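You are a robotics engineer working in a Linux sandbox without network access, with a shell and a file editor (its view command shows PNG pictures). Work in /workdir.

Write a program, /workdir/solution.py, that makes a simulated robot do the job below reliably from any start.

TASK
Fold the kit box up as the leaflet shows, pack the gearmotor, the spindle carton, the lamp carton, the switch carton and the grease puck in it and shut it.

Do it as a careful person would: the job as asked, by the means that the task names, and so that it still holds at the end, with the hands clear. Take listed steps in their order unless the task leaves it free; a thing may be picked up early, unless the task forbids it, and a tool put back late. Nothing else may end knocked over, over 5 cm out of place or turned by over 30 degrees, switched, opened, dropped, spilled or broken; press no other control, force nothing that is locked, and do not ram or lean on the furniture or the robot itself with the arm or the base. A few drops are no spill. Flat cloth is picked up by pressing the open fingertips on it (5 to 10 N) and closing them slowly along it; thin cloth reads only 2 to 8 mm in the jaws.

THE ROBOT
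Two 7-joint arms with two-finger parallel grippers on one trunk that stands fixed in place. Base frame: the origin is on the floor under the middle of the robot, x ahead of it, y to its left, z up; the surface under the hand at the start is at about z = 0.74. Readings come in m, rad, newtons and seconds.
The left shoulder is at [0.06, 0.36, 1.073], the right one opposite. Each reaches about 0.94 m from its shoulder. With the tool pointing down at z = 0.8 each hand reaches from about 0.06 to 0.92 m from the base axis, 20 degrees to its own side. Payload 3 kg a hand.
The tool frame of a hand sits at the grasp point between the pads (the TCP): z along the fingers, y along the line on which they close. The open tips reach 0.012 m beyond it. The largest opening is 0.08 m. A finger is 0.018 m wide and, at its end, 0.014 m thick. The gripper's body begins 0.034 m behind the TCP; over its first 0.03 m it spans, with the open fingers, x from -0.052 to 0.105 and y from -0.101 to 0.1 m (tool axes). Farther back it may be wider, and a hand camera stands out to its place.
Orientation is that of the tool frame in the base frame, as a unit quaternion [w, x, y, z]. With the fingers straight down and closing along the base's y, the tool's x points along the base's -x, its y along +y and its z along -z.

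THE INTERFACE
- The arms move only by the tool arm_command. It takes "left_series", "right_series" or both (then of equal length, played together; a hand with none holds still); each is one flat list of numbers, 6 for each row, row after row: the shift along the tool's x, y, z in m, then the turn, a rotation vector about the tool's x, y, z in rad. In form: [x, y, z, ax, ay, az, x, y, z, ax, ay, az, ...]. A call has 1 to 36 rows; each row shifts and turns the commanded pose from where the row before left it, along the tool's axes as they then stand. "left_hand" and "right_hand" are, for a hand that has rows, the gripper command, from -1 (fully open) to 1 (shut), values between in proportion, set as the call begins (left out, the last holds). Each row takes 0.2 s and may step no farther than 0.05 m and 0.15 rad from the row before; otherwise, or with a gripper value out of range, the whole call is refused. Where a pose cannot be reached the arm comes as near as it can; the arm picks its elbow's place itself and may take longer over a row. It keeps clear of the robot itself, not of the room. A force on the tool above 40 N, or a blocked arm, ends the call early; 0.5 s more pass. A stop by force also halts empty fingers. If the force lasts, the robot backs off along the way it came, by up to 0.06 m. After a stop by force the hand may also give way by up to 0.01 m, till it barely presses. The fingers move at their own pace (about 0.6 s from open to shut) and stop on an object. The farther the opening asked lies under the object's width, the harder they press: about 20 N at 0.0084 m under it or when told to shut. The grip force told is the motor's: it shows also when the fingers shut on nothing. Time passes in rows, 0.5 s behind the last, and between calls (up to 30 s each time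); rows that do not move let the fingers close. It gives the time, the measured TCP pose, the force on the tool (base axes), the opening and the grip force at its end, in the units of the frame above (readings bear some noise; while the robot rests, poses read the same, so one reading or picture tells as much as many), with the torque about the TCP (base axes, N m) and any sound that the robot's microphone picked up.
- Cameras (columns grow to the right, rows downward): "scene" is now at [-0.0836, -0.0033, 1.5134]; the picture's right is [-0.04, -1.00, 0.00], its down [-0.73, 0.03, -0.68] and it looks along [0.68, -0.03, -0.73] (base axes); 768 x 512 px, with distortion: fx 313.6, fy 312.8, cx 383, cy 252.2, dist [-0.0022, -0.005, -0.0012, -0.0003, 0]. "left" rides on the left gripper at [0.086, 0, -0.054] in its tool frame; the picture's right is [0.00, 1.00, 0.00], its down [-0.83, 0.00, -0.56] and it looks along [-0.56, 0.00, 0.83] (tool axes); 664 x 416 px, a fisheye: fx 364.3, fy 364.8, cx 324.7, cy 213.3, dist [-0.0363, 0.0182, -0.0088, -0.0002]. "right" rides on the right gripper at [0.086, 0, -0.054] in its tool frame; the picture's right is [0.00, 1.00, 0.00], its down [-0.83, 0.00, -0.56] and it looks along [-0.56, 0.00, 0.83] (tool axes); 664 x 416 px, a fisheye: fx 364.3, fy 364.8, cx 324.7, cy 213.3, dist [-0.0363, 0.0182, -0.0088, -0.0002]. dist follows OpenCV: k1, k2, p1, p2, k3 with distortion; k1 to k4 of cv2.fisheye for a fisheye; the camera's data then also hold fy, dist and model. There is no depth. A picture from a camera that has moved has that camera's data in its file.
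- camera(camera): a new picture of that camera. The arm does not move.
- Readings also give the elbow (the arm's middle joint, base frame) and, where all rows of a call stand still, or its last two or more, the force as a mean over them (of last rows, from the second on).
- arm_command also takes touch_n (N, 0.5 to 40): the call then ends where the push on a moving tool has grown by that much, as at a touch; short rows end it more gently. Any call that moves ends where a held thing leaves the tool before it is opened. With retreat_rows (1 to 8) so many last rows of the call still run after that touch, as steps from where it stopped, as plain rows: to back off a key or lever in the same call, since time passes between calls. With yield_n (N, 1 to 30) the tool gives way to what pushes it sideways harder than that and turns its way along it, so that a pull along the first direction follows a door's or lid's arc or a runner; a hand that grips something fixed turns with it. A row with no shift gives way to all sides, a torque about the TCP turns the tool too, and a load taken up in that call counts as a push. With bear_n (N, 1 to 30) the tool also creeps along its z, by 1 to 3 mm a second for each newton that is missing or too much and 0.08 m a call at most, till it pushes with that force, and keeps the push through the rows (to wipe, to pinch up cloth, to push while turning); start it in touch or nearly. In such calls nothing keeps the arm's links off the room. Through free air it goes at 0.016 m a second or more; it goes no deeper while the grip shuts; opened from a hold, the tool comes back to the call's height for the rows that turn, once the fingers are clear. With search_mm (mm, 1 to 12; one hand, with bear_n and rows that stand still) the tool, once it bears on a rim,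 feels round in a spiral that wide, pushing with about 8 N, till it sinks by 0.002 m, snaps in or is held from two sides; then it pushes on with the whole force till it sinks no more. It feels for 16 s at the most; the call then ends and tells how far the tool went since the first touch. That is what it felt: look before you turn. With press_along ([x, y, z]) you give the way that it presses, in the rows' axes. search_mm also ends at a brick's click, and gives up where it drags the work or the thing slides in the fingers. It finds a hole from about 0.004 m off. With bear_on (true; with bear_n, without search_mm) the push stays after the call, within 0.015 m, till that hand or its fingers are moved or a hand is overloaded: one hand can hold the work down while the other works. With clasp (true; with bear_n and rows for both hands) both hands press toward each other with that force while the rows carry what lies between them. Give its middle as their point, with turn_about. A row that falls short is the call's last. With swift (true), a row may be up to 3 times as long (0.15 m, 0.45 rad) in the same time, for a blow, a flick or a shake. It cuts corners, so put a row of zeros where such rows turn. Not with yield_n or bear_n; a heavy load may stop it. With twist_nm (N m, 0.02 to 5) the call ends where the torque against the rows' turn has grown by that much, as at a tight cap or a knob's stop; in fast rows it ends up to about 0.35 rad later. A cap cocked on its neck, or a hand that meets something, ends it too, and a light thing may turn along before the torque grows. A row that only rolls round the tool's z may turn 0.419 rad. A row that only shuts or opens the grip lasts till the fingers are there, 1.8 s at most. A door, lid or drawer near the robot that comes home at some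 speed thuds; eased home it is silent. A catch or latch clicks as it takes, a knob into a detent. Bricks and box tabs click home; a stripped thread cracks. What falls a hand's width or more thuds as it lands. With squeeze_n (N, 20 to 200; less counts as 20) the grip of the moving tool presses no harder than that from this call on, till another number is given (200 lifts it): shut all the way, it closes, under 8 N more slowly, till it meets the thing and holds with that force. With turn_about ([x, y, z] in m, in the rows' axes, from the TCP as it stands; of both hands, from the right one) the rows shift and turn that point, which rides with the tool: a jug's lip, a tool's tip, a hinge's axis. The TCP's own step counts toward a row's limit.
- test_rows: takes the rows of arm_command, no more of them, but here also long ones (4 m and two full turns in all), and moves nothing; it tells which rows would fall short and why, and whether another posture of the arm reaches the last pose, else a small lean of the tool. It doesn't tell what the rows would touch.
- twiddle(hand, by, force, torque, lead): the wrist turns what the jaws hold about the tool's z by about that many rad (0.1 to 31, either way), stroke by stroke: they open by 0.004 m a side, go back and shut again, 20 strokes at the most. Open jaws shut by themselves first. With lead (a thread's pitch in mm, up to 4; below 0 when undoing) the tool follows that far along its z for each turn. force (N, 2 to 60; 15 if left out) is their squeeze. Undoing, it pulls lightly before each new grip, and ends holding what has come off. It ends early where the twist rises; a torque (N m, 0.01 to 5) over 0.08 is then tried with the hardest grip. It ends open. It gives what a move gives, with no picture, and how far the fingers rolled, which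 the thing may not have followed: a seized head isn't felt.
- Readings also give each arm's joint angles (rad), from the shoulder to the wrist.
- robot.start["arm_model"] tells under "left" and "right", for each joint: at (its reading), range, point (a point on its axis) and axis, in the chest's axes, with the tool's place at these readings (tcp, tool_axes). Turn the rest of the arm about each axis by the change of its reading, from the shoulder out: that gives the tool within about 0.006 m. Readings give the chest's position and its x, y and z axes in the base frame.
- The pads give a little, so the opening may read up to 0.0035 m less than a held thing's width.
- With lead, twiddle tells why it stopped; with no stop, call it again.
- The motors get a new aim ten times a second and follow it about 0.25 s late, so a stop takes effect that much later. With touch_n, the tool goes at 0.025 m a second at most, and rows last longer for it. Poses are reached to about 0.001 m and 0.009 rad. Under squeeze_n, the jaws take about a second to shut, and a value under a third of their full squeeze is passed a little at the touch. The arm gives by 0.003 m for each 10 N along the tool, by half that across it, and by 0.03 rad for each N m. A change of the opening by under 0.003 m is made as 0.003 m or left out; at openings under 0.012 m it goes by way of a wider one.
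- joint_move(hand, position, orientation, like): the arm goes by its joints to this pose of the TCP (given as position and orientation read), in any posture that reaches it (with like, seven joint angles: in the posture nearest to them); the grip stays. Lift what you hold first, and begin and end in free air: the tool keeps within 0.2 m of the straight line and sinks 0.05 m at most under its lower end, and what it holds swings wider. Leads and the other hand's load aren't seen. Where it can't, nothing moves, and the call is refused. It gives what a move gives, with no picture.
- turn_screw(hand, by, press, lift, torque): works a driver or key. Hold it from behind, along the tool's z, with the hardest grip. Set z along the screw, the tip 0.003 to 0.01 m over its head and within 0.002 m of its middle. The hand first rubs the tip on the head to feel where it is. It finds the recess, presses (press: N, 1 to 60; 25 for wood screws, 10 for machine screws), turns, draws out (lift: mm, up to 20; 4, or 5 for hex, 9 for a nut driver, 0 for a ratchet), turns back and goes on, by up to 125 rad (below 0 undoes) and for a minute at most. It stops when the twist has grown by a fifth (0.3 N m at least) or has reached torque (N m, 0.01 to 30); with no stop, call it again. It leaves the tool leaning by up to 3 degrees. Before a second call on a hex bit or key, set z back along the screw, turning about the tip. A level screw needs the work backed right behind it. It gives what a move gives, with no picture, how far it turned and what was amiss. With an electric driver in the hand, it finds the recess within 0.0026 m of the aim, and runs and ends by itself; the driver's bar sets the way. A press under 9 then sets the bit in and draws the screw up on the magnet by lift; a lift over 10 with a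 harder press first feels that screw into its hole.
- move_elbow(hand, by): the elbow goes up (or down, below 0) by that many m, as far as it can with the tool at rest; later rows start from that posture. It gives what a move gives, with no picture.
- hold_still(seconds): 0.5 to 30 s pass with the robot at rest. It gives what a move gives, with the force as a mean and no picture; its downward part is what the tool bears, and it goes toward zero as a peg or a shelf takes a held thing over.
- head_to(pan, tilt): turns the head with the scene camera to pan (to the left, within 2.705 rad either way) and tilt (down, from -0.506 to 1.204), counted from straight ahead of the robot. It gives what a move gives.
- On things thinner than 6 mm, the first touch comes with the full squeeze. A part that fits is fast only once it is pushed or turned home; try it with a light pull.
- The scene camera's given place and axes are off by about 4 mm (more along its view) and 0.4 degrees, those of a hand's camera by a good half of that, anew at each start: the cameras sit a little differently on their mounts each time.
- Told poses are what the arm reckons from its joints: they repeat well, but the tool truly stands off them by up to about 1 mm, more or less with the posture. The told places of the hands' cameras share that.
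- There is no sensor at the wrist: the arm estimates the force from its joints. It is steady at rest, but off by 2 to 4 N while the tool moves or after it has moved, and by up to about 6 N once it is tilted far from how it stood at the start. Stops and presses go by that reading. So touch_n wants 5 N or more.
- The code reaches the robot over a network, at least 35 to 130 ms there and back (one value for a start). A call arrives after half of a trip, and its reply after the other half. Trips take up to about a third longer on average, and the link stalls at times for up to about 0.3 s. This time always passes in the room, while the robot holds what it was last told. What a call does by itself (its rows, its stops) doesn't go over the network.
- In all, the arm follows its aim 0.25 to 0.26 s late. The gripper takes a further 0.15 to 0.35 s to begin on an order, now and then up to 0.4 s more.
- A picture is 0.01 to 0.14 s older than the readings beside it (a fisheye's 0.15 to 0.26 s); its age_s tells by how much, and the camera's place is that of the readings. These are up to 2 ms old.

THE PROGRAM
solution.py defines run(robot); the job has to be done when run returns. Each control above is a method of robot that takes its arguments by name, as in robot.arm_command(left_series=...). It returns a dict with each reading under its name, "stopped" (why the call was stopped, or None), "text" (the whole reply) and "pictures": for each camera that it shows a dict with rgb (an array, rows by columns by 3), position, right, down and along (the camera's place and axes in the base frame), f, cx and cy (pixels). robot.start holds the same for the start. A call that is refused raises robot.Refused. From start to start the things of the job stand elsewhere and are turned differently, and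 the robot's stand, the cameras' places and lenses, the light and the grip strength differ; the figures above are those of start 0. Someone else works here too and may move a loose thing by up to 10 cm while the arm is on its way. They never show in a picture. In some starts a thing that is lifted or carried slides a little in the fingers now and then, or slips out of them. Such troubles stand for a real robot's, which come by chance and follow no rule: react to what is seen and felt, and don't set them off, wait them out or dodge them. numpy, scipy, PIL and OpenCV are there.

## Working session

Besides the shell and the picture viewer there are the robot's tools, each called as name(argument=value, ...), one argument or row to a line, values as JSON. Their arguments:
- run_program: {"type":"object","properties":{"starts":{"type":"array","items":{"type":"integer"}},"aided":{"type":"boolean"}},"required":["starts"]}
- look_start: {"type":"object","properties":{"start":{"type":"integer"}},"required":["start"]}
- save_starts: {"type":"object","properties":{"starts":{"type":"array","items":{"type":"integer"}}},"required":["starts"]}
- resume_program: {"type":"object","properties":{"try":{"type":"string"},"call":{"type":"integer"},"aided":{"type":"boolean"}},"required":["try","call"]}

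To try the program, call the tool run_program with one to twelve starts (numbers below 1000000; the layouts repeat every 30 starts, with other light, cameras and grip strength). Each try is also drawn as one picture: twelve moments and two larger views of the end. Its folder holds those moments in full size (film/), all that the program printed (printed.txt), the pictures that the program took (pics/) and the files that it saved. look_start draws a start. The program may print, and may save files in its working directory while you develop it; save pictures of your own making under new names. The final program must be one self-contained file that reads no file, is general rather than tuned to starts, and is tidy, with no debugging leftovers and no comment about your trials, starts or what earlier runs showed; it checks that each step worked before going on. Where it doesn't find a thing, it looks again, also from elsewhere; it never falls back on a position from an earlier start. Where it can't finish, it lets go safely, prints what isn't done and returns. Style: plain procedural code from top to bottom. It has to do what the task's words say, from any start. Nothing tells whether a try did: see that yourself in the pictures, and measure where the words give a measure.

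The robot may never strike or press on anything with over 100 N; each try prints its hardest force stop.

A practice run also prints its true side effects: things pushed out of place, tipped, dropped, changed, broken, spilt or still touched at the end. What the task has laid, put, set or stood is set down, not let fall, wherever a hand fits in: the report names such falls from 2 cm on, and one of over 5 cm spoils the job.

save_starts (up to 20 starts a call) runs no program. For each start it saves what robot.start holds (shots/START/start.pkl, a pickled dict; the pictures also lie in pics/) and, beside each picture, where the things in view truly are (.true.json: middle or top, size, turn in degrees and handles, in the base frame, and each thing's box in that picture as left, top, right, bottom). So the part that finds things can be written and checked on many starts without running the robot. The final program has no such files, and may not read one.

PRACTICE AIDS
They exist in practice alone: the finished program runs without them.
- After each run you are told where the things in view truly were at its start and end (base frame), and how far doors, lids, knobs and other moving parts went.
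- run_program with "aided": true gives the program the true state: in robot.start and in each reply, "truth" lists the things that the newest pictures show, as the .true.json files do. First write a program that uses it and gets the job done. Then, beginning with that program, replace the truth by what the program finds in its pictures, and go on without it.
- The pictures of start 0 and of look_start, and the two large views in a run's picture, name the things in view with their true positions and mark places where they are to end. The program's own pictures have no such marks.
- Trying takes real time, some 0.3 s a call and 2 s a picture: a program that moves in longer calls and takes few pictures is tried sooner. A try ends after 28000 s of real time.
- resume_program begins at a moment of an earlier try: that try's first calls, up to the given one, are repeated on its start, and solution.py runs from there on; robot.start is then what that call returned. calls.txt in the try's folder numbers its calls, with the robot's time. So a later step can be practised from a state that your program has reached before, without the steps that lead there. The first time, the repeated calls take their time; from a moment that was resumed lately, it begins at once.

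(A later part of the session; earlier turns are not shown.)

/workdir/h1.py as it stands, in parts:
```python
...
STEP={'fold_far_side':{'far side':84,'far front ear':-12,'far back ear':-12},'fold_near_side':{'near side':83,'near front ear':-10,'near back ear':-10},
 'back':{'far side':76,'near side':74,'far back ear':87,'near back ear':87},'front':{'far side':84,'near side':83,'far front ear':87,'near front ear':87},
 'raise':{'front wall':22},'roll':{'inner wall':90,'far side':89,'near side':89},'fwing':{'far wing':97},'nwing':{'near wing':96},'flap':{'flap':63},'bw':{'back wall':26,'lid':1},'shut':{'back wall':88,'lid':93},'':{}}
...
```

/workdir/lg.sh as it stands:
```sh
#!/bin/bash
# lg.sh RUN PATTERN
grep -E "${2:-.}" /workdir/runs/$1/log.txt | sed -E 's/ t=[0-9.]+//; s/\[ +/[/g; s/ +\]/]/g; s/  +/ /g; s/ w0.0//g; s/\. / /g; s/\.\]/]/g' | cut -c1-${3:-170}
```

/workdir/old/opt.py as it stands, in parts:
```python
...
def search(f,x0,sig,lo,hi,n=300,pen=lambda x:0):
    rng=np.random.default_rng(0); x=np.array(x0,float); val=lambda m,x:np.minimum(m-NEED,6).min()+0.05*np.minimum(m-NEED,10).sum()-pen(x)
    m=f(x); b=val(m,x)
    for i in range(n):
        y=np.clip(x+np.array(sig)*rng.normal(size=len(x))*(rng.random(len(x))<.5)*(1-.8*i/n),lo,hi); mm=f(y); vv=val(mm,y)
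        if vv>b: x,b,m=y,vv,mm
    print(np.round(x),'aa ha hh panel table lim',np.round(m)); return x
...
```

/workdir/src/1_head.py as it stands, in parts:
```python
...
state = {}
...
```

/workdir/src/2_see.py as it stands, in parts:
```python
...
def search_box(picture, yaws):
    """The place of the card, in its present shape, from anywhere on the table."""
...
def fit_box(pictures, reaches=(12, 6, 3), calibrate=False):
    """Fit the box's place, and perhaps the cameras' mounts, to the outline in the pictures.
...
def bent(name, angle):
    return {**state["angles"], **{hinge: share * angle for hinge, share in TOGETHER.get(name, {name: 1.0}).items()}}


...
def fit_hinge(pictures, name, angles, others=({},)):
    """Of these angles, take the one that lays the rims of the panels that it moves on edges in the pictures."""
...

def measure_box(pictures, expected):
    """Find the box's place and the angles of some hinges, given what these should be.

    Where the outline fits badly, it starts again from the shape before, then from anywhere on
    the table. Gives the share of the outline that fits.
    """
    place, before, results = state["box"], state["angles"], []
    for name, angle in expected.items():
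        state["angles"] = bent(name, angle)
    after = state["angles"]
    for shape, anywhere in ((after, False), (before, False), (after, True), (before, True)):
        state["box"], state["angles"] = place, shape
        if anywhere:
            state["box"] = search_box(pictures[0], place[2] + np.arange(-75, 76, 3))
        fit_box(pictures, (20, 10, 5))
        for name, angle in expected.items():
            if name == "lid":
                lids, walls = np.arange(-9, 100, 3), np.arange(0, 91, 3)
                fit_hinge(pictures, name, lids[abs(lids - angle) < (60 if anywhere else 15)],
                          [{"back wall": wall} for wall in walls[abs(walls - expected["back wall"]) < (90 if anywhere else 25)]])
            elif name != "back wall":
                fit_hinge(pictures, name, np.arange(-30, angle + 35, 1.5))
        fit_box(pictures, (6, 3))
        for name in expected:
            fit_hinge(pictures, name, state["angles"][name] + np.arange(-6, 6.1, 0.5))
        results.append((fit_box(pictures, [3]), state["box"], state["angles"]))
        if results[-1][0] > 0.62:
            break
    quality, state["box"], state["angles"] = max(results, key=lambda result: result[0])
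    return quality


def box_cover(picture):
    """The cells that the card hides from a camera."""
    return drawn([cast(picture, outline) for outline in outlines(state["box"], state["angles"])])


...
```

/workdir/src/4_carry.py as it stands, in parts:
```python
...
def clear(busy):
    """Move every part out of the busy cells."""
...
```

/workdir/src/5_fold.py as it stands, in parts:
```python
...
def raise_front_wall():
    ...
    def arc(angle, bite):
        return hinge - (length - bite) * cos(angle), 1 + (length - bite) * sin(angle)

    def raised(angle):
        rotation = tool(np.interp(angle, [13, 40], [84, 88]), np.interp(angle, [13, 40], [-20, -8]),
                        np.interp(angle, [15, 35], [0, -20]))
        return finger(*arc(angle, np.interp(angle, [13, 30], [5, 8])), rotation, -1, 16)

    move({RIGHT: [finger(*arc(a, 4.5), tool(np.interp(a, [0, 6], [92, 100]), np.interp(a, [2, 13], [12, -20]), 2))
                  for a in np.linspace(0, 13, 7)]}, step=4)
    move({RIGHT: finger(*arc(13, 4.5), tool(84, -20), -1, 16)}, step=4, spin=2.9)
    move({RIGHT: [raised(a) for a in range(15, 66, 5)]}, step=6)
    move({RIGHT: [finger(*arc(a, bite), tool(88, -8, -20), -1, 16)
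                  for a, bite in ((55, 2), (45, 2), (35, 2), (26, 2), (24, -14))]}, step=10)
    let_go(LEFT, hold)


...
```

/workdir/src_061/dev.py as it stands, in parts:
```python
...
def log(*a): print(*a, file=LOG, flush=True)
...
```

```bash
cd /workdir && cat vt.py h1.py h2.py; sed -n 70,94p src/dev.py; ls runs | tail -40; cat x3.py mkb.py
```

```text
"""offline vision helpers"""
import glob,pickle,json,os,numpy as np,cv2
from PIL import Image
for f in sorted(glob.glob('/workdir/src/[0-9]_*.py')): exec(compile(open(f).read(),f,'exec'))
np.set_printoptions(precision=2,suppress=True,linewidth=200)
class One:
    def __init__(s,p): s.p=p
    def camera(s,camera): return {'pictures':{camera:s.p}}
def shot(n,cam='scene'):
    r=pickle.load(open(f'/workdir/shots/{n}/start.pkl','rb')); R=One(r['pictures'][cam]); R.start=r; begin(R)
    p=take_picture(cam); p['T']={t['name']:t for t in json.load(open(f'/workdir/shots/{n}/pics/000_{cam}.true.json'))['things']}
    return p
def saved(run,n,keep=False):
    d=pickle.load(open(f'/workdir/runs/{run}/p{n}.pkl','rb')); q=dict(d['pic'],rgb=np.array(Image.open(f'/workdir/runs/{run}/p{n}.png')))
    if not keep: state.clear(); state.update(d['state'])
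    state['robot']=One(q); state['reply']=d['reply']
    cam=d['camera'] if d['camera']=='scene' else arm(d['camera'])
    p=take_picture(cam); p['T']=d['known']; p['truth']=d['truth']; p['tag']=d['tag']; p['n']=n; p['look']=d['look']
    return p
def show(ims,cols,scale=1,f='/workdir/v/a.png'):
    ims=[np.clip(i,0,255).astype(np.uint8) for i in ims]; ims=[np.dstack([i]*3) if i.ndim==2 else i for i in ims]
    ims=[cv2.resize(i,None,fx=scale,fy=scale,interpolation=cv2.INTER_AREA if scale<1 else cv2.INTER_CUBIC) for i in ims]
    h=max(i.shape[0] for i in ims); w=max(i.shape[1] for i in ims); rows=-(-len(ims)//cols); M=np.zeros((rows*h,cols*w,3),np.uint8)
    for k,i in enumerate(ims): M[k//cols*h:k//cols*h+i.shape[0],k%cols*w:k%cols*w+i.shape[1]]=i
    Image.fromarray(M).save(f)
"""hinge vision on saved inspections: h1.py RUN.."""
import sys,time; from vt import *
def sh(n): return ''.join(w[0] for w in n.split()) if ' ' in n else n
def tang(T):
    a,b=('near','far') if state['mirror'][1]>0 else ('far','near')
    return {n[8:].replace('left',a).replace('right',b).replace('lid ',''):t['now'] for n,t in T.items() if 'now' in t}
STEP={'fold_far_side':{'far side':84,'far front ear':-12,'far back ear':-12},'fold_near_side':{'near side':83,'near front ear':-10,'near back ear':-10},
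 'back':{'far side':76,'near side':74,'far back ear':87,'near back ear':87},'front':{'far side':84,'near side':83,'far front ear':87,'near front ear':87},
 'raise':{'front wall':22},'roll':{'inner wall':90,'far side':89,'near side':89},'fwing':{'far wing':97},'nwing':{'near wing':96},'flap':{'flap':63},'bw':{'back wall':26,'lid':1},'shut':{'back wall':88,'lid':93},'':{}}
for run in sys.argv[1:]:
    ns=sorted(int(f.split('/p')[-1][:-4]) for f in glob.glob(f'runs/{run}/p*.pkl')); log=open(f'runs/{run}/log.txt').read().split('\n'); last=0
    for n in ns:
        p=saved(run,n)
        if not(p['tag'].startswith('inspect') and p['camera']=='scene'): continue
        P=[lay_out(p)]+[lay_out(saved(run,n+k,True)) for k in(1,2)]; T=P[2]['T']; A=tang(T); m=state['mirror'][1]; b=T['kit box']
        tb=np.array([b['centre'][0]*1e3,b['centre'][1]*1e3*m,b['yaw'] if m>0 else wrap(180-b['yaw'])])
        tags=' '.join(l.split()[1] for l in log if l.startswith('[') and last<int(l[1:l.index(']')])<n); last=n; old=dict(state['angles']); g=lambda k:old.get(k,0)
        step='shut' if 'shut_lid' in tags else 'bw' if 'raise_back' in tags else 'roll' if 'roll_front' in tags else 'raise' if 'raise_front' in tags else 'front' if 'nudge' in tags else 'back' if 'sweep_ear' in tags else '' if 'fold_panel' not in tags else \
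            'fold_far_side' if g('far side')<76 and g('near side')<20 else 'fold_near_side' if g('far back ear')<30 else 'fwing' if g('far wing')<88 else 'nwing' if g('near wing')<88 else 'flap'
        if g('back wall')>80 and step=='': state['angles']['back wall']=A['back wall']
        if step=='shut': state['angles']['flap']=86
        t=time.time(); q=measure_box(P,STEP[step]); t=time.time()-t
        print(run[:3]+run[9:],n,step,'q%.2f'%q,'d',(state['box']-tb).round(1),' '.join(f"{sh(k)}={state['angles'][k]:.0f}/{A.get(k,0):.0f}" for k in STEP[step]),'%.1fs'%t,flush=True)
"""lid steps on saved inspections"""
import sys,time; from vt import *
for run in sys.argv[1:]:
    ns=sorted(int(f.split('/p')[-1][:-4]) for f in glob.glob(f'runs/{run}/p*.pkl')); log=open(f'runs/{run}/log.txt').read().split('\n'); last=0; out=run
    for n in ns:
        p=saved(run,n)
        if not(p['tag'].startswith('inspect') and p['camera']=='scene'): continue
        tags=' '.join(l.split()[1] for l in log if l.startswith('[') and last<int(l[1:l.index(']')])<n); last=n
        if 'raise_back' not in tags and 'shut_lid' not in tags: continue
        P=[lay_out(p)]+[lay_out(saved(run,n+k,True)) for k in(1,2)]; box,ang=state['box'],state['angles']
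        for e in ({'back wall':26,'lid':1},{'back wall':88,'lid':93}):
            state['box'],state['angles']=box,ang; q=measure_box(P,e); out+=f" | {'shut' if 'shut_lid' in tags else 'open'} as {e['lid']}: q{q:.2f} {state['angles']['back wall']:.0f},{state['angles']['lid']:.0f}"
    print(out,flush=True)
    def fp(name, picture):
        ok = FP(name, picture); t = f"PART {name[:6]} {picture['camera']} {ok} miss {state['miss']:.1f}"
        if ok:
            t += f" {state['items'][name][0].round(1)}" + ('' if state['items'][name][1] == PARTS[name][0] else ' TIPPED')
            if name in D['T']:
                d = state['items'][name][0]-true_item(name); d[2] = 0 if 'puck' in name else wrap(d[2], 90 if 'spindle' in name else 180)
                t += f" err {d.round(1)}" + (' BIG' if np.hypot(*d[:2]) > 9 else '')
        if sys._getframe(1).f_code.co_name != 'inspect' or 'BIG' in t or 'TIPPED' in t: log(t)
        return ok
    def mb(pictures, expected):
        q = MB(pictures, expected); t = f"BOX q{q:.2f} {state['box'].round(1)}"; A = true_angles() if D['T'] else {}
        if D['T']: t += f" err {(state['box']-true_box()).round(1)}"
        log(t, ' '.join(f"{short(k)}={state['angles'][k]:.0f}/{A.get(k, np.nan):.0f}" for k in expected)); return q
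    def ip(name, picture):
        ok = IP(name, picture)
        if not ok: log('NOT IN PLACE', name)
        return ok
    find_part, measure_box, is_in_place = fp, mb, ip
def resume(robot, blob):
    import base64, zlib
    robot = Proxy(robot); begin(robot); d = pickle.loads(zlib.decompress(base64.b64decode(blob)))
    state.update(d['state']); D['T'] = {**d['known'], **D['T']}; D['last'] = true_angles()
    state['aim'] = {h: measured(h) for h in HANDS}
def peek(cam='scene'):
    take_picture(cam); log('   box', true_box(), {short(a): round(v) for a, v in true_angles().items() if abs(v) > 3})
059_start16
059_start5
061_start14
061_start3
061_start4
061_start5
062_start10
062_start18
062_start2
062_start25
062_start26
062_start6
063_start6
063_start60
063_start67
063_start68
063_start69
063_start71
064_start69
065_start60
066_start71
067_start69
068_start68
068_start72
068_start73
068_start75
068_start77
068_start79
068_start80
068_start81
069_start73
070_start61
070_start76
070_start77
070_start82
070_start83
070_start84
070_start87
070_start88
070_start89
def pk(cams=('scene','right')):
    for c in cams: take_picture(c)
    A=true_angles(); log('   ', {short(k): round(A[k],1) for k in A if 'front' in k or 'side' in k or k in ('wall top','inner wall')})
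def run(robot):
    go(robot); pk()
    a=state['aim'][RIGHT]; b=astride_wall(-98,23)
    for s in (0.15,0.3,0.45,0.6,0.8,1):
        move({RIGHT: between(a,b,s)}, step=3, retries=0); pk()
"""mkb.py RUN:PIC:CALL[:x,y,yaw] ... -> BLOBS keyed by robot time of CALL"""
import sys,pickle,zlib,base64,re,numpy as np
out={}
for a in sys.argv[1:]:
    run,pic,call,*box=a.split(':')
    d=pickle.load(open(f'runs/{run}/p{pic}.pkl','rb'))
    if box: d['state']['box']=np.array(eval(box[0]),float)
    t=[float(re.search(r' t=([0-9.]+)',l).group(1)) for l in open(f'runs/{run}/log.txt') if l.startswith(f'[{call}] ') and ' t=' in l][0]
    out[t]=base64.b64encode(zlib.compress(pickle.dumps(dict(state=d['state'],known=d['known'])))).decode()
print("BLOBS=%r"%out)
print("def go(robot): resume(robot, BLOBS[min(BLOBS, key=lambda t: abs(t-robot.start['time']))])")
```

```bash
cd /workdir && ./lg.sh 070_start89 'raise_front|roll_front|BOX|TRUE' 200 | sed -n '/raise_front/,$p' | head -40; echo; ./lg.sh 068_start79 'raise_front|BOX|TRUE' 200 | sed -n '/raise_front/,$p' | head -30; echo;  ./lg.sh 070_start88 'raise_front|BOX|TRUE' 200 | sed -n '/raise_front/,$p' | head -14
```

```text
[167] raise_front_wall:1146 l:[-0.1 3.6 23.5] F[-1 -1 -1] r:[3.7 -218 25.2] F[1 0 0] w20.2 
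[168] raise_front_wall:1147 l:[0.5 3.2 15.3] F[-5 2 17] r:[3.2 -218 17.2] F[0 -1 4] w19.9 
[169] raise_front_wall:1148 r:[4.2 -210.8 17.3] F[1 -8 2] w20.2 
[170] raise_front_wall:1159 r:[-1.2 -210.9 27.3] F[2 -4 -1] w20.4 
[171] raise_front_wall:1161 r:[-1.3 -207.4 27.2] F[0 0 1] w20.2 
[172] raise_front_wall:1162 r:[0.5 -148.5 83.2] F[2 0 -1] w20.2 
[173] raise_front_wall:1163 r:[0.9 -214.9 45] F[1 1 -1] w20.2 
BOX q0.77 [575 -112 -2.2] err [-0 0 -0.2] fw=52/0
[181] roll_front_wall:1184 l:[-7.5 165 22.8] F[0 0 1] w79.9 r:[-0.2 -233.2 26.5] F[1 2 0] w44.0 
[182] roll_front_wall:1185 l:[-7.1 165.1 15.3] F[-6 4 20] w79.9 
[183] roll_front_wall:1186 r:[-0.7 -137.3 96.3] F[2 -2 0] w44.0 
[184] roll_front_wall:1187 r:[-0.7 -101.3 50] F[1 0 0] w44.0 
[185] roll_front_wall:1188 r:[-0.5 -98.4 23.7] F[1 0 0] w44.0 
[186] roll_front_wall:1189 r:[-0.6 -92.4 23.3] F[2 -1 0] w26.0 
[206] roll_front_wall:1195 r:[-0.1 -105.1 23.1] F[1 0 0] w79.7 

[176] raise_front_wall:1146 l:[0.1 2.9 22.7] F[-1 1 0] r:[4.3 -218.5 25.4] F[-1 0 0] w20.0 
[177] raise_front_wall:1147 l:[-0 2.9 15.2] F[-7 3 19] r:[4.8 -219 17.8] F[-3 -1 7] w19.3 
[178] raise_front_wall:1148 r:[4.8 -210.9 18.1] F[2 -6 4] w20.0 
[179] raise_front_wall:1159 r:[-0.1 -211.4 27.1] F[4 -5 0] w20.0 
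[180] raise_front_wall:1161 r:[-0.3 -207.6 27] F[0 0 -1] w20.0 
[181] raise_front_wall:1162 r:[1.9 -148.4 81.8] F[2 -1 0] w20.0 
[182] raise_front_wall:1163 r:[2.1 -215.5 44.7] F[2 1 0] w20.0 
BOX q0.95 [566.6 -108 -0.1] err [-0.4 -1 -0.1] fw=0/0
[190] raise_front_wall:1146 l:[0.1 2.1 23.5] F[-2 2 2] r:[3.8 -216.3 24.9] F[1 2 1] w19.8 
[191] raise_front_wall:1147 l:[1 2.8 15.3] F[-4 3 17] r:[3 -217.3 17.8] F[-2 0 9] w18.9 
[192] raise_front_wall:1148 r:[4 -211.3 17.7] F[2 -10 6] w19.8 
[193] raise_front_wall:1159 r:[-1 -210.8 27.6] F[5 -5 -1] w20.0 
[194] raise_front_wall:1161 r:[-2.5 -210.2 26.9] F[1 -8 0] w19.8 
[195] raise_front_wall:1162 r:[0.6 -148.4 82.6] F[2 -3 0] w20.0 
[196] raise_front_wall:1163 r:[0.9 -215.1 44.8] F[0 0 0] w19.8 
[202] pic scene TRUE wt=12 fw=23
BOX q0.94 [568.2 -107.4 -0] err [0.2 -1.4 -0] fw=22/23
[227] pic scene TRUE ffe=90 iw=90 wt=89 fw=89 nfe=90
[229] pic right TRUE fs=89 ns=89
BOX q0.91 [568.6 -108 -0.1] err [-1.4 -1 -0.1] fs=88/89 ns=90/89
[246] pic scene TRUE fw=98
BOX q0.88 [568.4 -105.6 0.3] err [-1.6 -0.6 0.3] fw=98/98
[265] pic scene TRUE nw=97
BOX q0.83 [575.3 -107 1.4] err [-1.7 -1 -0.6] nw=98/97
BOX q0.82 [560.2 -109.6 0] err [-1.8 -0.6 0] 
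[298] pic scene TRUE flap=65
BOX q0.78 [565.1 -111.8 0.8] err [-0.9 -1.8 -0.2] flap=64/65
[318] pic scene TRUE nbe=91 bw=91
BOX q0.79 [567.1 -112 0.7] err [-1.9 -2 -0.3] bw=30/91 lid=-3/0
[324] pic left TRUE nbe=88 bw=28

[161] raise_front_wall:1146 l:[0.5 4 23.4] F[-1 -1 -1] r:[3.8 -217.1 24.2] F[0 -1 2] w20.0 
[162] raise_front_wall:1147 l:[1 3.5 15.2] F[-3 1 17] r:[4.2 -216.7 17.1] F[-1 2 8] w19.6 
[163] raise_front_wall:1148 r:[4.6 -210.2 17.5] F[1 -10 6] w20.0 
[164] raise_front_wall:1159 r:[-0.5 -209.8 27.5] F[3 -6 2] w20.4 
[165] raise_front_wall:1161 r:[-2 -209.5 26.9] F[-2 -9 2] w20.0 
[166] raise_front_wall:1162 r:[0.9 -147.8 83.4] F[1 -4 0] w20.0 
[167] raise_front_wall:1163 r:[0.9 -213.5 44.3] F[0 -1 2] w20.0 
[176] pic scene TRUE wt=12 fw=23 iw=2
BOX q0.93 [552.4 -105.4 -1.8] err [-0.6 -0.4 0.2] fw=22/23
[203] pic scene TRUE wt=89 fw=89 iw=90 ffe=90
[205] pic right TRUE ns=89 fs=89
BOX q0.89 [552.5 -106.3 -2] err [-1.5 -1.3 0] fs=88/89 ns=90/89
[219] pic scene TRUE fw=97
BOX q0.88 [552.7 -104.9 -1.7] err [-1.3 -0.9 -0.7] fw=98/97
```

```bash
cd /workdir && cat > fw.py <<'E'
import glob,re,sys
for d in sorted(glob.glob('runs/0[6-9]*')):
    try: L=open(d+'/log.txt').read().split('\n')
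    except: continue
    i=0
    idx=[k for k,l in enumerate(L) if 'raise_front_wall' in l and l.startswith('[')]
    groups=[]
    for k in idx:
        if groups and k-groups[-1][-1]<3: groups[-1].append(k)
        else: groups.append([k])
    for g in groups:
        out=[]
        for k in g[1:5]:
            m=re.search(r'r:\[(.*?)\] F\[(.*?)\]',L[k])
            if m:
                p=[float(x) for x in m.group(1).split()]; F=[int(x) for x in m.group(2).split()]
                out.append(f"{p[1]:.1f},{p[2]:.1f} F{F[1]},{F[2]}"+('S' if 'STOP' in L[k] else ''))
        b=next((l for l in L[g[-1]:] if l.startswith('BOX')),'')
        e=re.search(r'err \[(.*?)\]',b)
        print(d[5:].replace('start',''),' | '.join(out),b.split()[-1] if b else '', e.group(1) if e else '')
E
python3 fw.py
```

```text
061_14 -216.9,16.8 F0,6 | -210.8,16.9 F-10,4 | -211.0,26.8 F-7,-1 | -210.0,26.9 F-9,-1 fw=21/22  0.7 -0.8 -0.3
061_3 -216.9,17.0 F0,4 | -212.3,16.8 F-13,8 | -212.0,26.8 F-8,1 | -210.8,27.3 F-5,1 fw=22/22 -0.8  0.6  0. 
061_4 -218.0,16.8 F0,4 | -212.0,16.8 F-11,5 | -211.6,27.2 F-6,0 | -211.0,26.7 F-6,1 fw=22/24 -0.8 -0.4 -0.4
061_5 -217.3,17.0 F0,8 | -211.9,17.2 F-13,6 | -211.8,27.2 F-8,2 | -211.6,26.6 F-10,2 fw=21/20  0.1  0.5 -0. 
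062_10 -218.6,17.3 F0,9 | -210.1,17.2 F-5,5 | -210.4,27.2 F-7,0 | -209.6,26.7 F-6,3 fw=2/0 -0.9 -1.7 -0.5
062_10 -216.7,17.2 F2,7 | -210.2,17.3 F-8,4 | -209.3,27.2 F-7,2 | -210.1,26.3 F-10,3 fw=22/26  0.  -1.1 -0.2
062_18 -216.9,16.9 F-1,4 | -210.0,17.0 F-8,5 | -210.1,27.0 F-8,1 | -209.7,27.2 F-8,0 fw=20/20 -0.4 -1.6  0.2
062_2 -217.5,17.0 F0,6 | -212.8,17.2 F-13,4 | -212.4,27.6 F-4,-1 | -211.7,27.2 F-6,0 fw=22/24 -0.7  1.9 -0.4
062_25 -217.8,17.0 F1,4 | -210.6,17.4 F-6,3 | -210.1,28.2 F-7,0 | -209.7,27.2 F-8,1 fw=21/22 -1.1 -0.9 -0.5
062_26 -218.5,17.8 F-2,8 | -209.9,17.9 F-9,7 | -210.0,27.2 F-7,1 | -209.0,26.6 F-8,2 fw=21/19 -1.2 -0.4  0.3
062_6 -217.8,17.1 F-2,13 | -211.6,17.0 F-14,12 | -211.0,24.7 F-7,1 | -211.4,23.5 F-8,0 fw=20/13 -0.6 -0.1 -0.2
063_6 -217.5,17.1 F-1,5 | -210.5,17.0 F-13,8 | -209.8,27.7 F-9,0 | -209.7,26.8 F-12,2 fw=22/22 -0.4 -1.1 -0.6
063_60 -217.7,17.2 F1,6 | -212.6,17.3 F-13,4 | -212.1,27.9 F-5,0 | -211.4,27.4 F-9,0 fw=21/23 -2.   1.2 -0.2
063_67 -217.8,16.9 F0,8 | -211.2,16.8 F-11,7 | -210.9,27.1 F-8,1 | -210.2,27.4 F-8,1 fw=22/23  0.4  0.2 -0.4
063_69 -217.1,17.6 F-1,9 | -211.5,17.6 F-13,8 | -211.2,28.0 F-6,0 | -210.9,27.0 F-8,3 fw=22/23  1.4 -0.3 -0.2
063_71 -217.0,17.0 F0,4 | -211.2,17.0 F-12,2 | -211.2,27.0 F-7,-1 | -210.8,27.1 F-7,1 fw=21/21 -0.7 -0.4 -0. 
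068_68 -218.5,17.2 F1,6 | -211.6,17.3 F-7,6 | -211.3,27.5 F-4,0 | -211.6,26.8 F-7,1 fw=21/19 -2.3 -1.6 -0.1
068_72 -217.2,17.7 F-1,8 | -210.9,17.9 F-11,4 | -210.5,27.4 F-7,-2 | -209.9,26.5 F-10,0 fw=20/21  0.4 -1.2 -0.4
068_73 -217.2,17.0 F0,4 | -211.4,17.1 F-12,5 | -210.8,27.6 F-9,0 | -210.0,27.3 F-10,0 fw=22/24 -0.1 -0.6 -0.6
068_75 -217.1,17.1 F-1,4 | -212.8,16.9 F-14,4 | -212.4,27.5 F-6,1 | -211.8,26.3 F-8,2 fw=22/24 -1.8  1.  -0.5
068_79 -219.0,17.8 F-1,7 | -210.9,18.1 F-6,4 | -211.4,27.1 F-5,0 | -207.6,27.0 F0,-1 fw=0/0 -0.4 -1.  -0.1
068_79 -217.3,17.8 F0,9 | -211.3,17.7 F-10,6 | -210.8,27.6 F-5,-1 | -210.2,26.9 F-8,0 fw=22/23  0.2 -1.4 -0. 
068_80 -217.6,17.1 F0,4 | -211.5,17.3 F-12,0 | -211.1,28.4 F-7,-1 | -210.7,27.6 F-9,-1 fw=21/24 -1.3  0.3 -0.4
068_81 -217.5,16.9 F-2,7 | -212.1,17.4 F-14,4 | -211.9,27.7 F-7,1 | -211.3,26.9 F-8,2 fw=22/22 -0.9  0.9 -0.3
070_61 -217.7,17.3 F-1,6 | -210.4,17.4 F-9,6 | -210.0,27.9 F-8,2 | -209.4,26.9 F-10,3 fw=22/23 -1.6 -0.7 -0.3
070_76 -218.5,18.0 F-2,8 | -210.3,17.9 F-11,8 | -210.2,27.0 F-8,-1 | -210.5,26.9 F-11,0 fw=21/17 -0.3  0.4 -0.2
070_77 -216.9,16.6 F0,5 | -211.6,16.8 F-13,6 | -210.7,28.0 F-6,1 | -210.2,27.1 F-10,0 fw=22/24 -2.4  1.1  0.2
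070_82 -216.9,17.1 F2,4 | -210.5,17.0 F-10,3 | -210.4,27.2 F-6,0 | -209.9,26.4 F-7,1 fw=22/23 -0.7 -1.7 -0. 
070_83 -217.4,17.4 F0,8 | -210.8,17.0 F-11,6 | -210.7,27.1 F-9,-1 | -210.1,26.5 F-9,-2 fw=21/22 -0.6 -0.5 -0.3
070_84 -217.4,17.0 F-3,7 | -211.9,17.3 F-13,6 | -211.7,28.1 F-9,0 | -211.2,26.9 F-11,1 fw=21/22 -1.7  0.7 -0.2
070_87 -218.1,17.0 F2,6 | -212.4,17.3 F-13,5 | -212.4,27.7 F-6,-2 | -211.8,27.3 F-8,2 fw=21/21 -0.7  1.4  0.4
070_88 -216.7,17.1 F2,8 | -210.2,17.5 F-10,6 | -209.8,27.5 F-6,2 | -209.5,26.9 F-9,2 fw=22/23 -0.6 -0.4  0.2
070_89 -218.0,17.2 F-1,4 | -210.8,17.3 F-8,2 | -210.9,27.3 F-4,-1 | -207.4,27.2 F0,1 fw=52/0 -0.   0.  -0.2
```

```bash
cd /workdir && cp -r src src_bak9 && python3 - <<'E'
import re
p='src/2_see.py'; s=open(p).read()
a=s.index('def measure_box('); b=s.index('def box_cover(')
s=s[:a]+'''def measure_box(pictures, expected):
    """Find the box's place and the angles of some hinges, given what these should be.

    It tries both the expected shape and the one before; where neither outline fits, it looks
    for them anywhere on the table. Gives the share of the outline that fits.
    """
    place, before, results = state["box"], state["angles"], []
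    for name, angle in expected.items():
        state["angles"] = bent(name, angle)
    shapes = [state["angles"], before] if expected else [before]
    for anywhere in (False, True):
        for shape in shapes:
            state["box"], state["angles"] = place, shape
            if anywhere:
                state["box"] = search_box(pictures[0], place[2] + np.arange(-75, 76, 3))
            fit_box(pictures, (20, 10, 5))
            if anywhere or shape is not before:
                search_hinges(pictures, expected, anywhere)
                fit_box(pictures, (6, 3))
            for name in expected:
                fit_hinge(pictures, name, state["angles"].get(name, 0) + np.arange(-6, 6.1, 0.5))
            results.append((fit_box(pictures, [3]), state["box"], state["angles"]))
        quality, state["box"], state["angles"] = max(results, key=lambda result: result[0])
        if quality > 0.62:
            break
    return quality


'''+s[b:]
s=s.replace('''def measure_box(''','''def search_hinges(pictures, expected, wide):
    """Find hinges roughly, one by one; the lid's goes together with the back wall's."""
    for name, angle in expected.items():
        if name == "lid":
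            lids, walls = np.arange(-9, 100, 3), np.arange(0, 91, 3)
            fit_hinge(pictures, name, lids[abs(lids - angle) < (60 if wide else 15)],
                      [{"back wall": wall} for wall in walls[abs(walls - expected["back wall"]) < (90 if wide else 25)]])
        elif name != "back wall":
            fit_hinge(pictures, name, np.arange(-30, angle + 35, 1.5))


def measure_box(''',1)
open(p,'w').write(s)
p='h1.py'; s=open(p).read()
s=s.replace("'roll':{'inner wall':90,'far side':89,'near side':89}","'roll':{'far side':89,'near side':89}")
s=s.replace("t=time.time(); q=measure_box(P,STEP[step])","Q=[]; FB=fit_box0\n        t=time.time(); q=measure_box(P,STEP[step])")
s=s.replace("for run in sys.argv[1:]:","""import vt
fit_box0=vt.fit_box; Q=[]
def fb(p,r=(12,6,3),calibrate=False):
    q=fit_box0(p,r,calibrate)
    if list(r)==[3]: Q.append(round(float(q),2))
    return q
vt.fit_box=fb
for run in sys.argv[1:]:""").replace("Q=[]; FB=fit_box0","Q.clear()").replace("'q%.2f'%q,","Q,")
open(p,'w').write(s)
E
(timeout 560 python3 h1.py 070_start89 068_start79 062_start10 > /tmp/h1a.txt 2>&1 &  timeout 560 python3 h1.py 070_start76 070_start88 070_start61 > /tmp/h1b.txt 2>&1; wait); cat /tmp/h1a.txt /tmp/h1b.txt | grep -v '^[0-9_]* [0-9]*  \[' | sed 's/  */ /g'
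```

```text
07089 107 fold_far_side [0.99, 0.88] d [ 1.4 -0.2 0.2] fs=84/84 ffe=-13/-15 fbe=-14/-15 0.3s
07089 127 fold_near_side [0.96, 0.76] d [ 1.2 -0.6 0.2] ns=82/81 nfe=-6/-8 nbe=-6/-8 0.3s
07089 145 back [0.98, 0.91] d [ 0.7 -0.4 -0.4] fs=76/77 ns=74/74 fbe=88/86 nbe=86/87 0.4s
07089 164 front [0.92, 0.79] d [ 0.2 -0.3 -0.2] fs=84/84 ns=82/82 ffe=87/87 nfe=88/87 0.4s
07089 178 raise [0.77, 0.95] d [ 0.2 -0.3 -0.1] fw=2/0 0.2s
06879 114 fold_far_side [0.99, 0.82] d [-0.8 -0.6 -0.4] fs=84/84 ffe=-10/-12 fbe=-12/-12 0.3s
06879 135 fold_near_side [0.96, 0.79] d [-0.8 -0.6 0.1] ns=83/83 nfe=-10/-11 nbe=-10/-12 0.3s
06879 154 back [0.97, 0.81] d [-0.9 -0.3 -0.3] fs=76/76 ns=70/69 fbe=89/89 nbe=88/88 0.4s
06879 173 front [0.95, 0.76] d [-0.1 -0.4 -0.1] fs=84/84 ns=83/83 ffe=81/81 nfe=88/87 0.4s
06879 187 raise [0.95, 0.96] d [-0.4 -1. -0.1] fw=0/0 0.2s
06879 202 raise [0.94, 0.84] d [ 0.2 -1.4 -0. ] fw=22/23 0.2s
06879 227 roll [0.91, 0.9] d [-1.4 -1. -0.1] fs=88/89 ns=90/89 0.3s
06879 246 fwing [0.88, 0.82] d [-1.6 -0.6 0.3] fw=98/98 0.2s
06879 265 nwing [0.83, 0.75] d [-1.7 -1. -0.6] nw=98/97 0.2s
06879 298 flap [0.78, 0.7] d [-0.9 -1.8 -0.2] flap=64/65 0.3s
06879 318 bw [0.79, 0.5] d [-1.9 -2. -0.3] bw=30/91 lid=-3/0 0.3s
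06879 428 shut [0.64, 0.38] d [ 1.6 -1. 0.2] bw=87/88 lid=90/94 0.3s
06210 80 fold_far_side [0.99, 0.88] d [-0.8 -1.2 0.1] fs=84/84 ffe=-12/-14 fbe=-13/-14 0.3s
06210 101 fold_near_side [0.95, 0.75] d [-0.7 -1.6 -0.6] ns=84/83 nfe=-11/-13 nbe=-12/-13 0.3s
06210 117 back [0.97, 0.82] d [-0.6 -1.1 -0.3] fs=76/77 ns=72/71 fbe=86/86 nbe=88/89 0.3s
06210 136 front [0.95, 0.76] d [-1. -1.3 -0.1] fs=84/84 ns=84/84 ffe=82/81 nfe=91/91 0.3s
06210 151 raise [0.92, 0.92] d [-0.9 -1.7 -0.5] fw=2/0 0.2s
06210 177 raise [0.94, 0.84] d [ 0. -1.1 -0.2] fw=22/26 0.2s
06210 196 roll [0.89, 0.89] d [-1.1 -1.2 -0.2] fs=89/89 ns=89/89 0.3s
06210 215 fwing [0.88, 0.81] d [-1.5 -1.8 -0.8] fw=98/98 0.3s
06210 234 nwing [0.85, 0.78] d [-1.3 -1.1 -0.7] nw=98/97 0.3s
06210 257 flap [0.85, 0.77] d [-0.9 -2.2 0.1] flap=62/64 0.2s
06210 299 bw [0.75, 0.49] d [-1.3 -2.7 -0.7] bw=21/90 lid=12/4 0.3s
06210 393 shut [0.73, 0.42] d [ 0.5 -1.3 -0.4] bw=88/88 lid=90/94 0.3s
07076 98 fold_far_side [0.94, 0.71] d [-0.9 0.5 0.1] fs=85/85 ffe=-22/-22 fbe=-20/-22 0.3s
07076 115 fold_near_side [0.95, 0.94] d [-0.9 0.5 -0.3] ns=84/83 nfe=-11/-12 nbe=-10/-12 0.3s
07076 131 back [0.96, 0.9] d [-1.4 -0.4 -0.4] fs=80/78 ns=72/71 fbe=86/86 nbe=88/88 0.4s
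07076 160 front [0.95, 0.88] d [-1.1 0.2 -0.2] fs=86/86 ns=84/83 ffe=78/78 nfe=88/88 0.3s
07076 175 raise [0.92, 0.8] d [-0.3 0.4 -0.2] fw=21/17 0.2s
07076 210 roll [0.84, 0.83] d [-2.4 -0.1 -0.7] fs=88/89 ns=90/89 0.3s
07076 235 fwing [0.87, 0.76] d [-2.2 -0.1 -0. ] fw=97/97 0.2s
07076 253 nwing [0.82, 0.84] d [-1.6 -0.4 -0.5] nw=-4/97 0.2s
07076 269 flap [0.78, 0.68] d [-1.3 -0.5 -0.5] flap=64/65 0.2s
07076 286 bw [0.71, 0.41] d [-2. -1.7 -0.6] bw=21/90 lid=6/-1 0.3s
07076 402 shut [0.76, 0.33] d [-0.4 -0.3 0.3] bw=86/88 lid=93/94 0.3s
07088 102 fold_far_side [0.98, 0.84] d [-1.1 -0.6 0.1] fs=84/84 ffe=-14/-16 fbe=-16/-16 0.3s
07088 121 fold_near_side [0.95, 0.79] d [-0.3 -1.1 0.2] ns=82/82 nfe=-7/-8 nbe=-8/-8 0.3s
07088 136 back [0.97, 0.82] d [-0.7 -1. -0.4] fs=78/77 ns=72/72 fbe=88/86 nbe=88/88 0.4s
07088 158 front [0.95, 0.8] d [-1. -1. 0.1] fs=84/85 ns=83/82 ffe=82/82 nfe=88/88 0.4s
07088 176 raise [0.93, 0.84] d [-0.6 -0.4 0.2] fw=22/23 0.2s
07088 203 roll [0.89, 0.89] d [-1.5 -1.3 0. ] fs=88/89 ns=90/89 0.3s
07088 219 fwing [0.88, 0.82] d [-1.3 -0.9 -0.7] fw=98/97 0.3s
07088 235 nwing [0.84, 0.78] d [-1.5 -1.5 0. ] nw=97/97 0.3s
07088 263 flap [0.8, 0.72] d [-1.5 -1.9 -0.6] flap=64/65 0.2s
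07088 279 bw [0.73, 0.5] d [-0.9 -2.8 -0.7] bw=21/89 lid=9/1 0.3s
07088 394 shut [0.73, 0.39] d [ 1.1 -1.2 0.4] bw=88/88 lid=90/94 0.3s
07061 105 fold_far_side [0.99, 0.83] d [-1.4 -0.9 -0. ] fs=82/83 ffe=-11/-12 fbe=-12/-12 0.3s
07061 128 fold_near_side [0.93, 0.79] d [-1. -0.7 0.2] ns=84/83 nfe=-10/-11 nbe=-10/-12 0.3s
07061 146 back [0.94, 0.75] d [-0.9 -0.4 -0.3] fs=76/76 ns=70/69 fbe=86/85 nbe=90/88 0.3s
07061 181 front [0.91, 0.76] d [-1.3 -0.7 -0.3] fs=84/84 ns=84/83 ffe=86/85 nfe=89/88 0.3s
07061 199 raise [0.92, 0.81] d [-1.6 -0.7 -0.3] fw=22/23 0.2s
07061 222 roll [0.89, 0.89] d [-1.4 -1.2 -0.5] fs=88/89 ns=90/89 0.3s
07061 245 fwing [0.9, 0.82] d [-1.6 -0.5 -0.1] fw=97/98 0.2s
07061 265 nwing [0.83, 0.75] d [-1.6 -1.1 0.1] nw=96/96 0.3s
07061 280 flap [0.81, 0.71] d [-2.1 -1.5 -0.1] flap=63/64 0.2s
07061 305 bw [0.73, 0.45] d [-1.4 -2.6 -0.1] bw=30/88 lid=0/3 0.3s
07061 454 shut [0.71, 0.37] d [ 1. -0.6 0.1] bw=88/88 lid=90/94 0.2s
```

```bash
cd /workdir && python3 - <<'E'
p='src/2_see.py'; s=open(p).read()
s=s.replace('''            results.append((fit_box(pictures, [3]), state["box"], state["angles"]))
        quality, state["box"], state["angles"] = max(results, key=lambda result: result[0])
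''','''            quality = fit_box(pictures, [3])
            results.append((quality + 0.08 * (shape is not before), quality, state["box"], state["angles"]))
        _, quality, state["box"], state["angles"] = max(results, key=lambda result: result[0])
''')
s=s.replace('''    It tries both the expected shape and the one before; where neither outline fits, it looks
    for them anywhere on the table. Gives the share of the outline that fits.''','''    The shape from before the step is taken where it fits clearly better; where neither outline
    fits, both are looked for anywhere on the table. Gives the share of the outline that fits.''')
open(p,'w').write(s)
p='src/5_fold.py'; s=open(p).read()
s=s.replace("np.interp(angle, [13, 30], [5, 8])","np.interp(angle, [13, 30], [6, 8])").replace("*arc(a, 4.5)","*arc(a, 5.5)").replace("*arc(13, 4.5)","*arc(13, 5.5)")
open(p,'w').write(s)
E
R=$(ls runs | grep -E '^0(61|62|63|68|70)_'); A=$(echo "$R" | awk 'NR%2==0'); B=$(echo "$R" | awk 'NR%2==1')
(timeout 570 python3 h1.py $A > /tmp/h1a.txt 2>&1 &  timeout 570 python3 h1.py $B > /tmp/h1b.txt 2>&1; wait); cat /tmp/h1a.txt /tmp/h1b.txt | python3 -c "
import sys,re
n=0
for l in sys.stdin:
    n+=1
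    bad=[m for m in re.findall(r'(\w+)=(-?\d+)/(-?\d+)',l) if abs(int(m[1])-int(m[2]))>6 and not(' bw [' in l)]
    q=re.search(r'\[([0-9., ]+)\] d',l)
    if bad or not q or len(eval(q.group(1)+','))>2 or (' bw [' in l and not 12<int(re.search(r'bw=(-?\d+)',l).group(1))<40): print(re.sub(' +',' ',l.strip()))
print(n)"
```

```text
06225 303 bw [0.43, 0.26, 0.79, 0.11] d [-1.2 -2.9 -0.7] bw=21/27 lid=9/3 2.0s
0626 163 raise [0.93, 0.84] d [-0.6 -0.1 -0.2] fw=20/13 0.3s
06873 216 nwing [0.72, 0.76] d [-1.1 -1. 0. ] nw=110/93 0.2s
07077 159 front [0.96, 0.88] d [-1.9 0.4 -0.5] fs=84/85 ns=84/83 ffe=86/84 nfe=-2/88 0.3s
07087 302 bw [0.45, 0.32, 0.77, 0.2] d [-1.2 0.8 0.6] bw=32/27 lid=-8/-1 1.9s
509
```

```bash
cd /workdir && ls runs/070_start84 | grep -v '^p[0-9]'; cat runs/070_start84/printed.txt; ./lg.sh 070_start84 'carry|set_down|pick_up|PART|find_lost' 220 | tail -22; echo; grep -h "left the tool" runs/0[6-9]*/log.txt | sed -E 's/  +/ /g' | cut -c1-200;  grep -l "left the tool" runs/0[6-9]*/log.txt
```

```text
calls.txt
film
film.png
joints.txt
log.txt
pics
printed.txt
solution.py
Stopped: the grease puck is not to be seen. Not done: packing the parts, shutting the box.
PART switch right True miss 0.7 [445.3 -421.7 41] err [-0.7 1.3 0]
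[363] pick_up:880 r:[-114.5 -310.9 64.9] F[-1 -2 0] w57.4 
[364] pick_up:881 r:[-114.3 -311.2 19.3] F[0 -1 0] w57.4 
[366] pick_up:882 r:[-114.4 -311.4 19.3] F[0 -1 0] w33.7 g11 
[367] carry:784 r:[-51.3 -40.7 95] F[0 -2 -1] w33.7 g11 
[368] set_down:902 r:[-50.8 -40.4 62.5] F[-1 1 -2] w33.7 g11 
[369] set_down:903 r:[-50.8 -40.2 22.4] F[1 -1 0] w33.7 g11 
[370] set_down:908 r:[-51.1 -40.3 22.1] F[1 0 -1] w41.8 
[371] set_down:911 r:[-51.6 -40.7 96.9] F[0 -1 0] w41.8 
PART switch right True miss 1.8 [514.2 -150.1 -0] err [2.2 1.9 -0]
[379] pick_up:871 l:[175.2 449.4 95.5] F[-1 2 1] w66.1 
PART grease left True miss 0.5 [747.3 334.9 -6.5] err [-1.7 0.9 0]
[381] pick_up:880 l:[176 448.3 65.1] F[0 0 0] w66.1 
[382] pick_up:881 l:[176.5 447.5 20.8] F[0 2 1] w66.1 
[384] pick_up:882 l:[176.5 447.6 20.7] F[0 2 1] w40.7 g20 
[385] carry:784 l:[167.6 325.8 130] F[-2 0 0] w34.7 STOP stopped in row 9 (left hand): the held thing left the tool; the commanded pose is now the measured o heard: thud
[386] set_down:908 l:[167.7 325.6 129.9] F[-1 0 0] w49.7 
[387] set_down:911 l:[167 325.5 204.1] F[-1 1 0] w49.7 
PART grease left False miss 2.8
PART grease scene False miss 2.8
PART grease left False miss 2.8
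PART grease right False miss 2.8

[147] roll_front_wall:1197 t=309 r:[ -0.4 -92.8 24.6] F[-1 0 0] w25.0 g3 STOP stopped in row 1 (right hand): the held thing left the tool; the commanded pose is now the measured 
[177] roll_front_wall:1197 t=341 r:[ -0.4 -92.4 23.6] F[ 0 1 -2] w25.8 g3 STOP stopped in row 1 (left hand): the held thing left the tool; the commanded pose is now the measured o 
[158] roll_front_wall:1189 t=327 r:[ -0.9 -94.2 21.5] F[-1 0 -1] w26.6 STOP stopped in row 1 (right hand): the held thing left the tool; the commanded pose is now the measured 
[45] carry:784 t=68 l:[ 27.2 515.6 32.5] F[ 0 -2 -2] w44.0 STOP stopped in row 5 (left hand): the held thing left the tool; the commanded pose is now the measured o 
[276] carry:784 t=575 r:[38.9 54.6 99.4] F[2 0 0] w50.4 STOP stopped in row 23 (right hand): the held thing left the tool; the commanded pose is now the measured 
[201] roll_front_wall:1189 t=422 l:[ -6.7 164.5 16. ] F[-1 0 4] w80.0 r:[ 0.6 -92.2 23. ] F[-1 -2 1] w26.6 g3 STOP stopped in row 1 (right hand): the held thing left the tool; the commanded pose is no
[385] carry:784 t=794 l:[167.6 325.8 130. ] F[-2 0 0] w34.7 STOP stopped in row 9 (left hand): the held thing left the tool; the commanded pose is now the measured o heard: thud
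[41] carry:784 t=64 l:[-233.7 422.3 33.7] F[-1 -1 0] w41.2 STOP stopped in row 4 (left hand): the held thing left the tool; the commanded pose is now the measured o 
runs/062_start18/log.txt
runs/062_start2/log.txt
runs/063_start60/log.txt
runs/063_start71/log.txt
runs/068_start75/log.txt
runs/070_start77/log.txt
runs/070_start84/log.txt
runs/070_start89/log.txt
```

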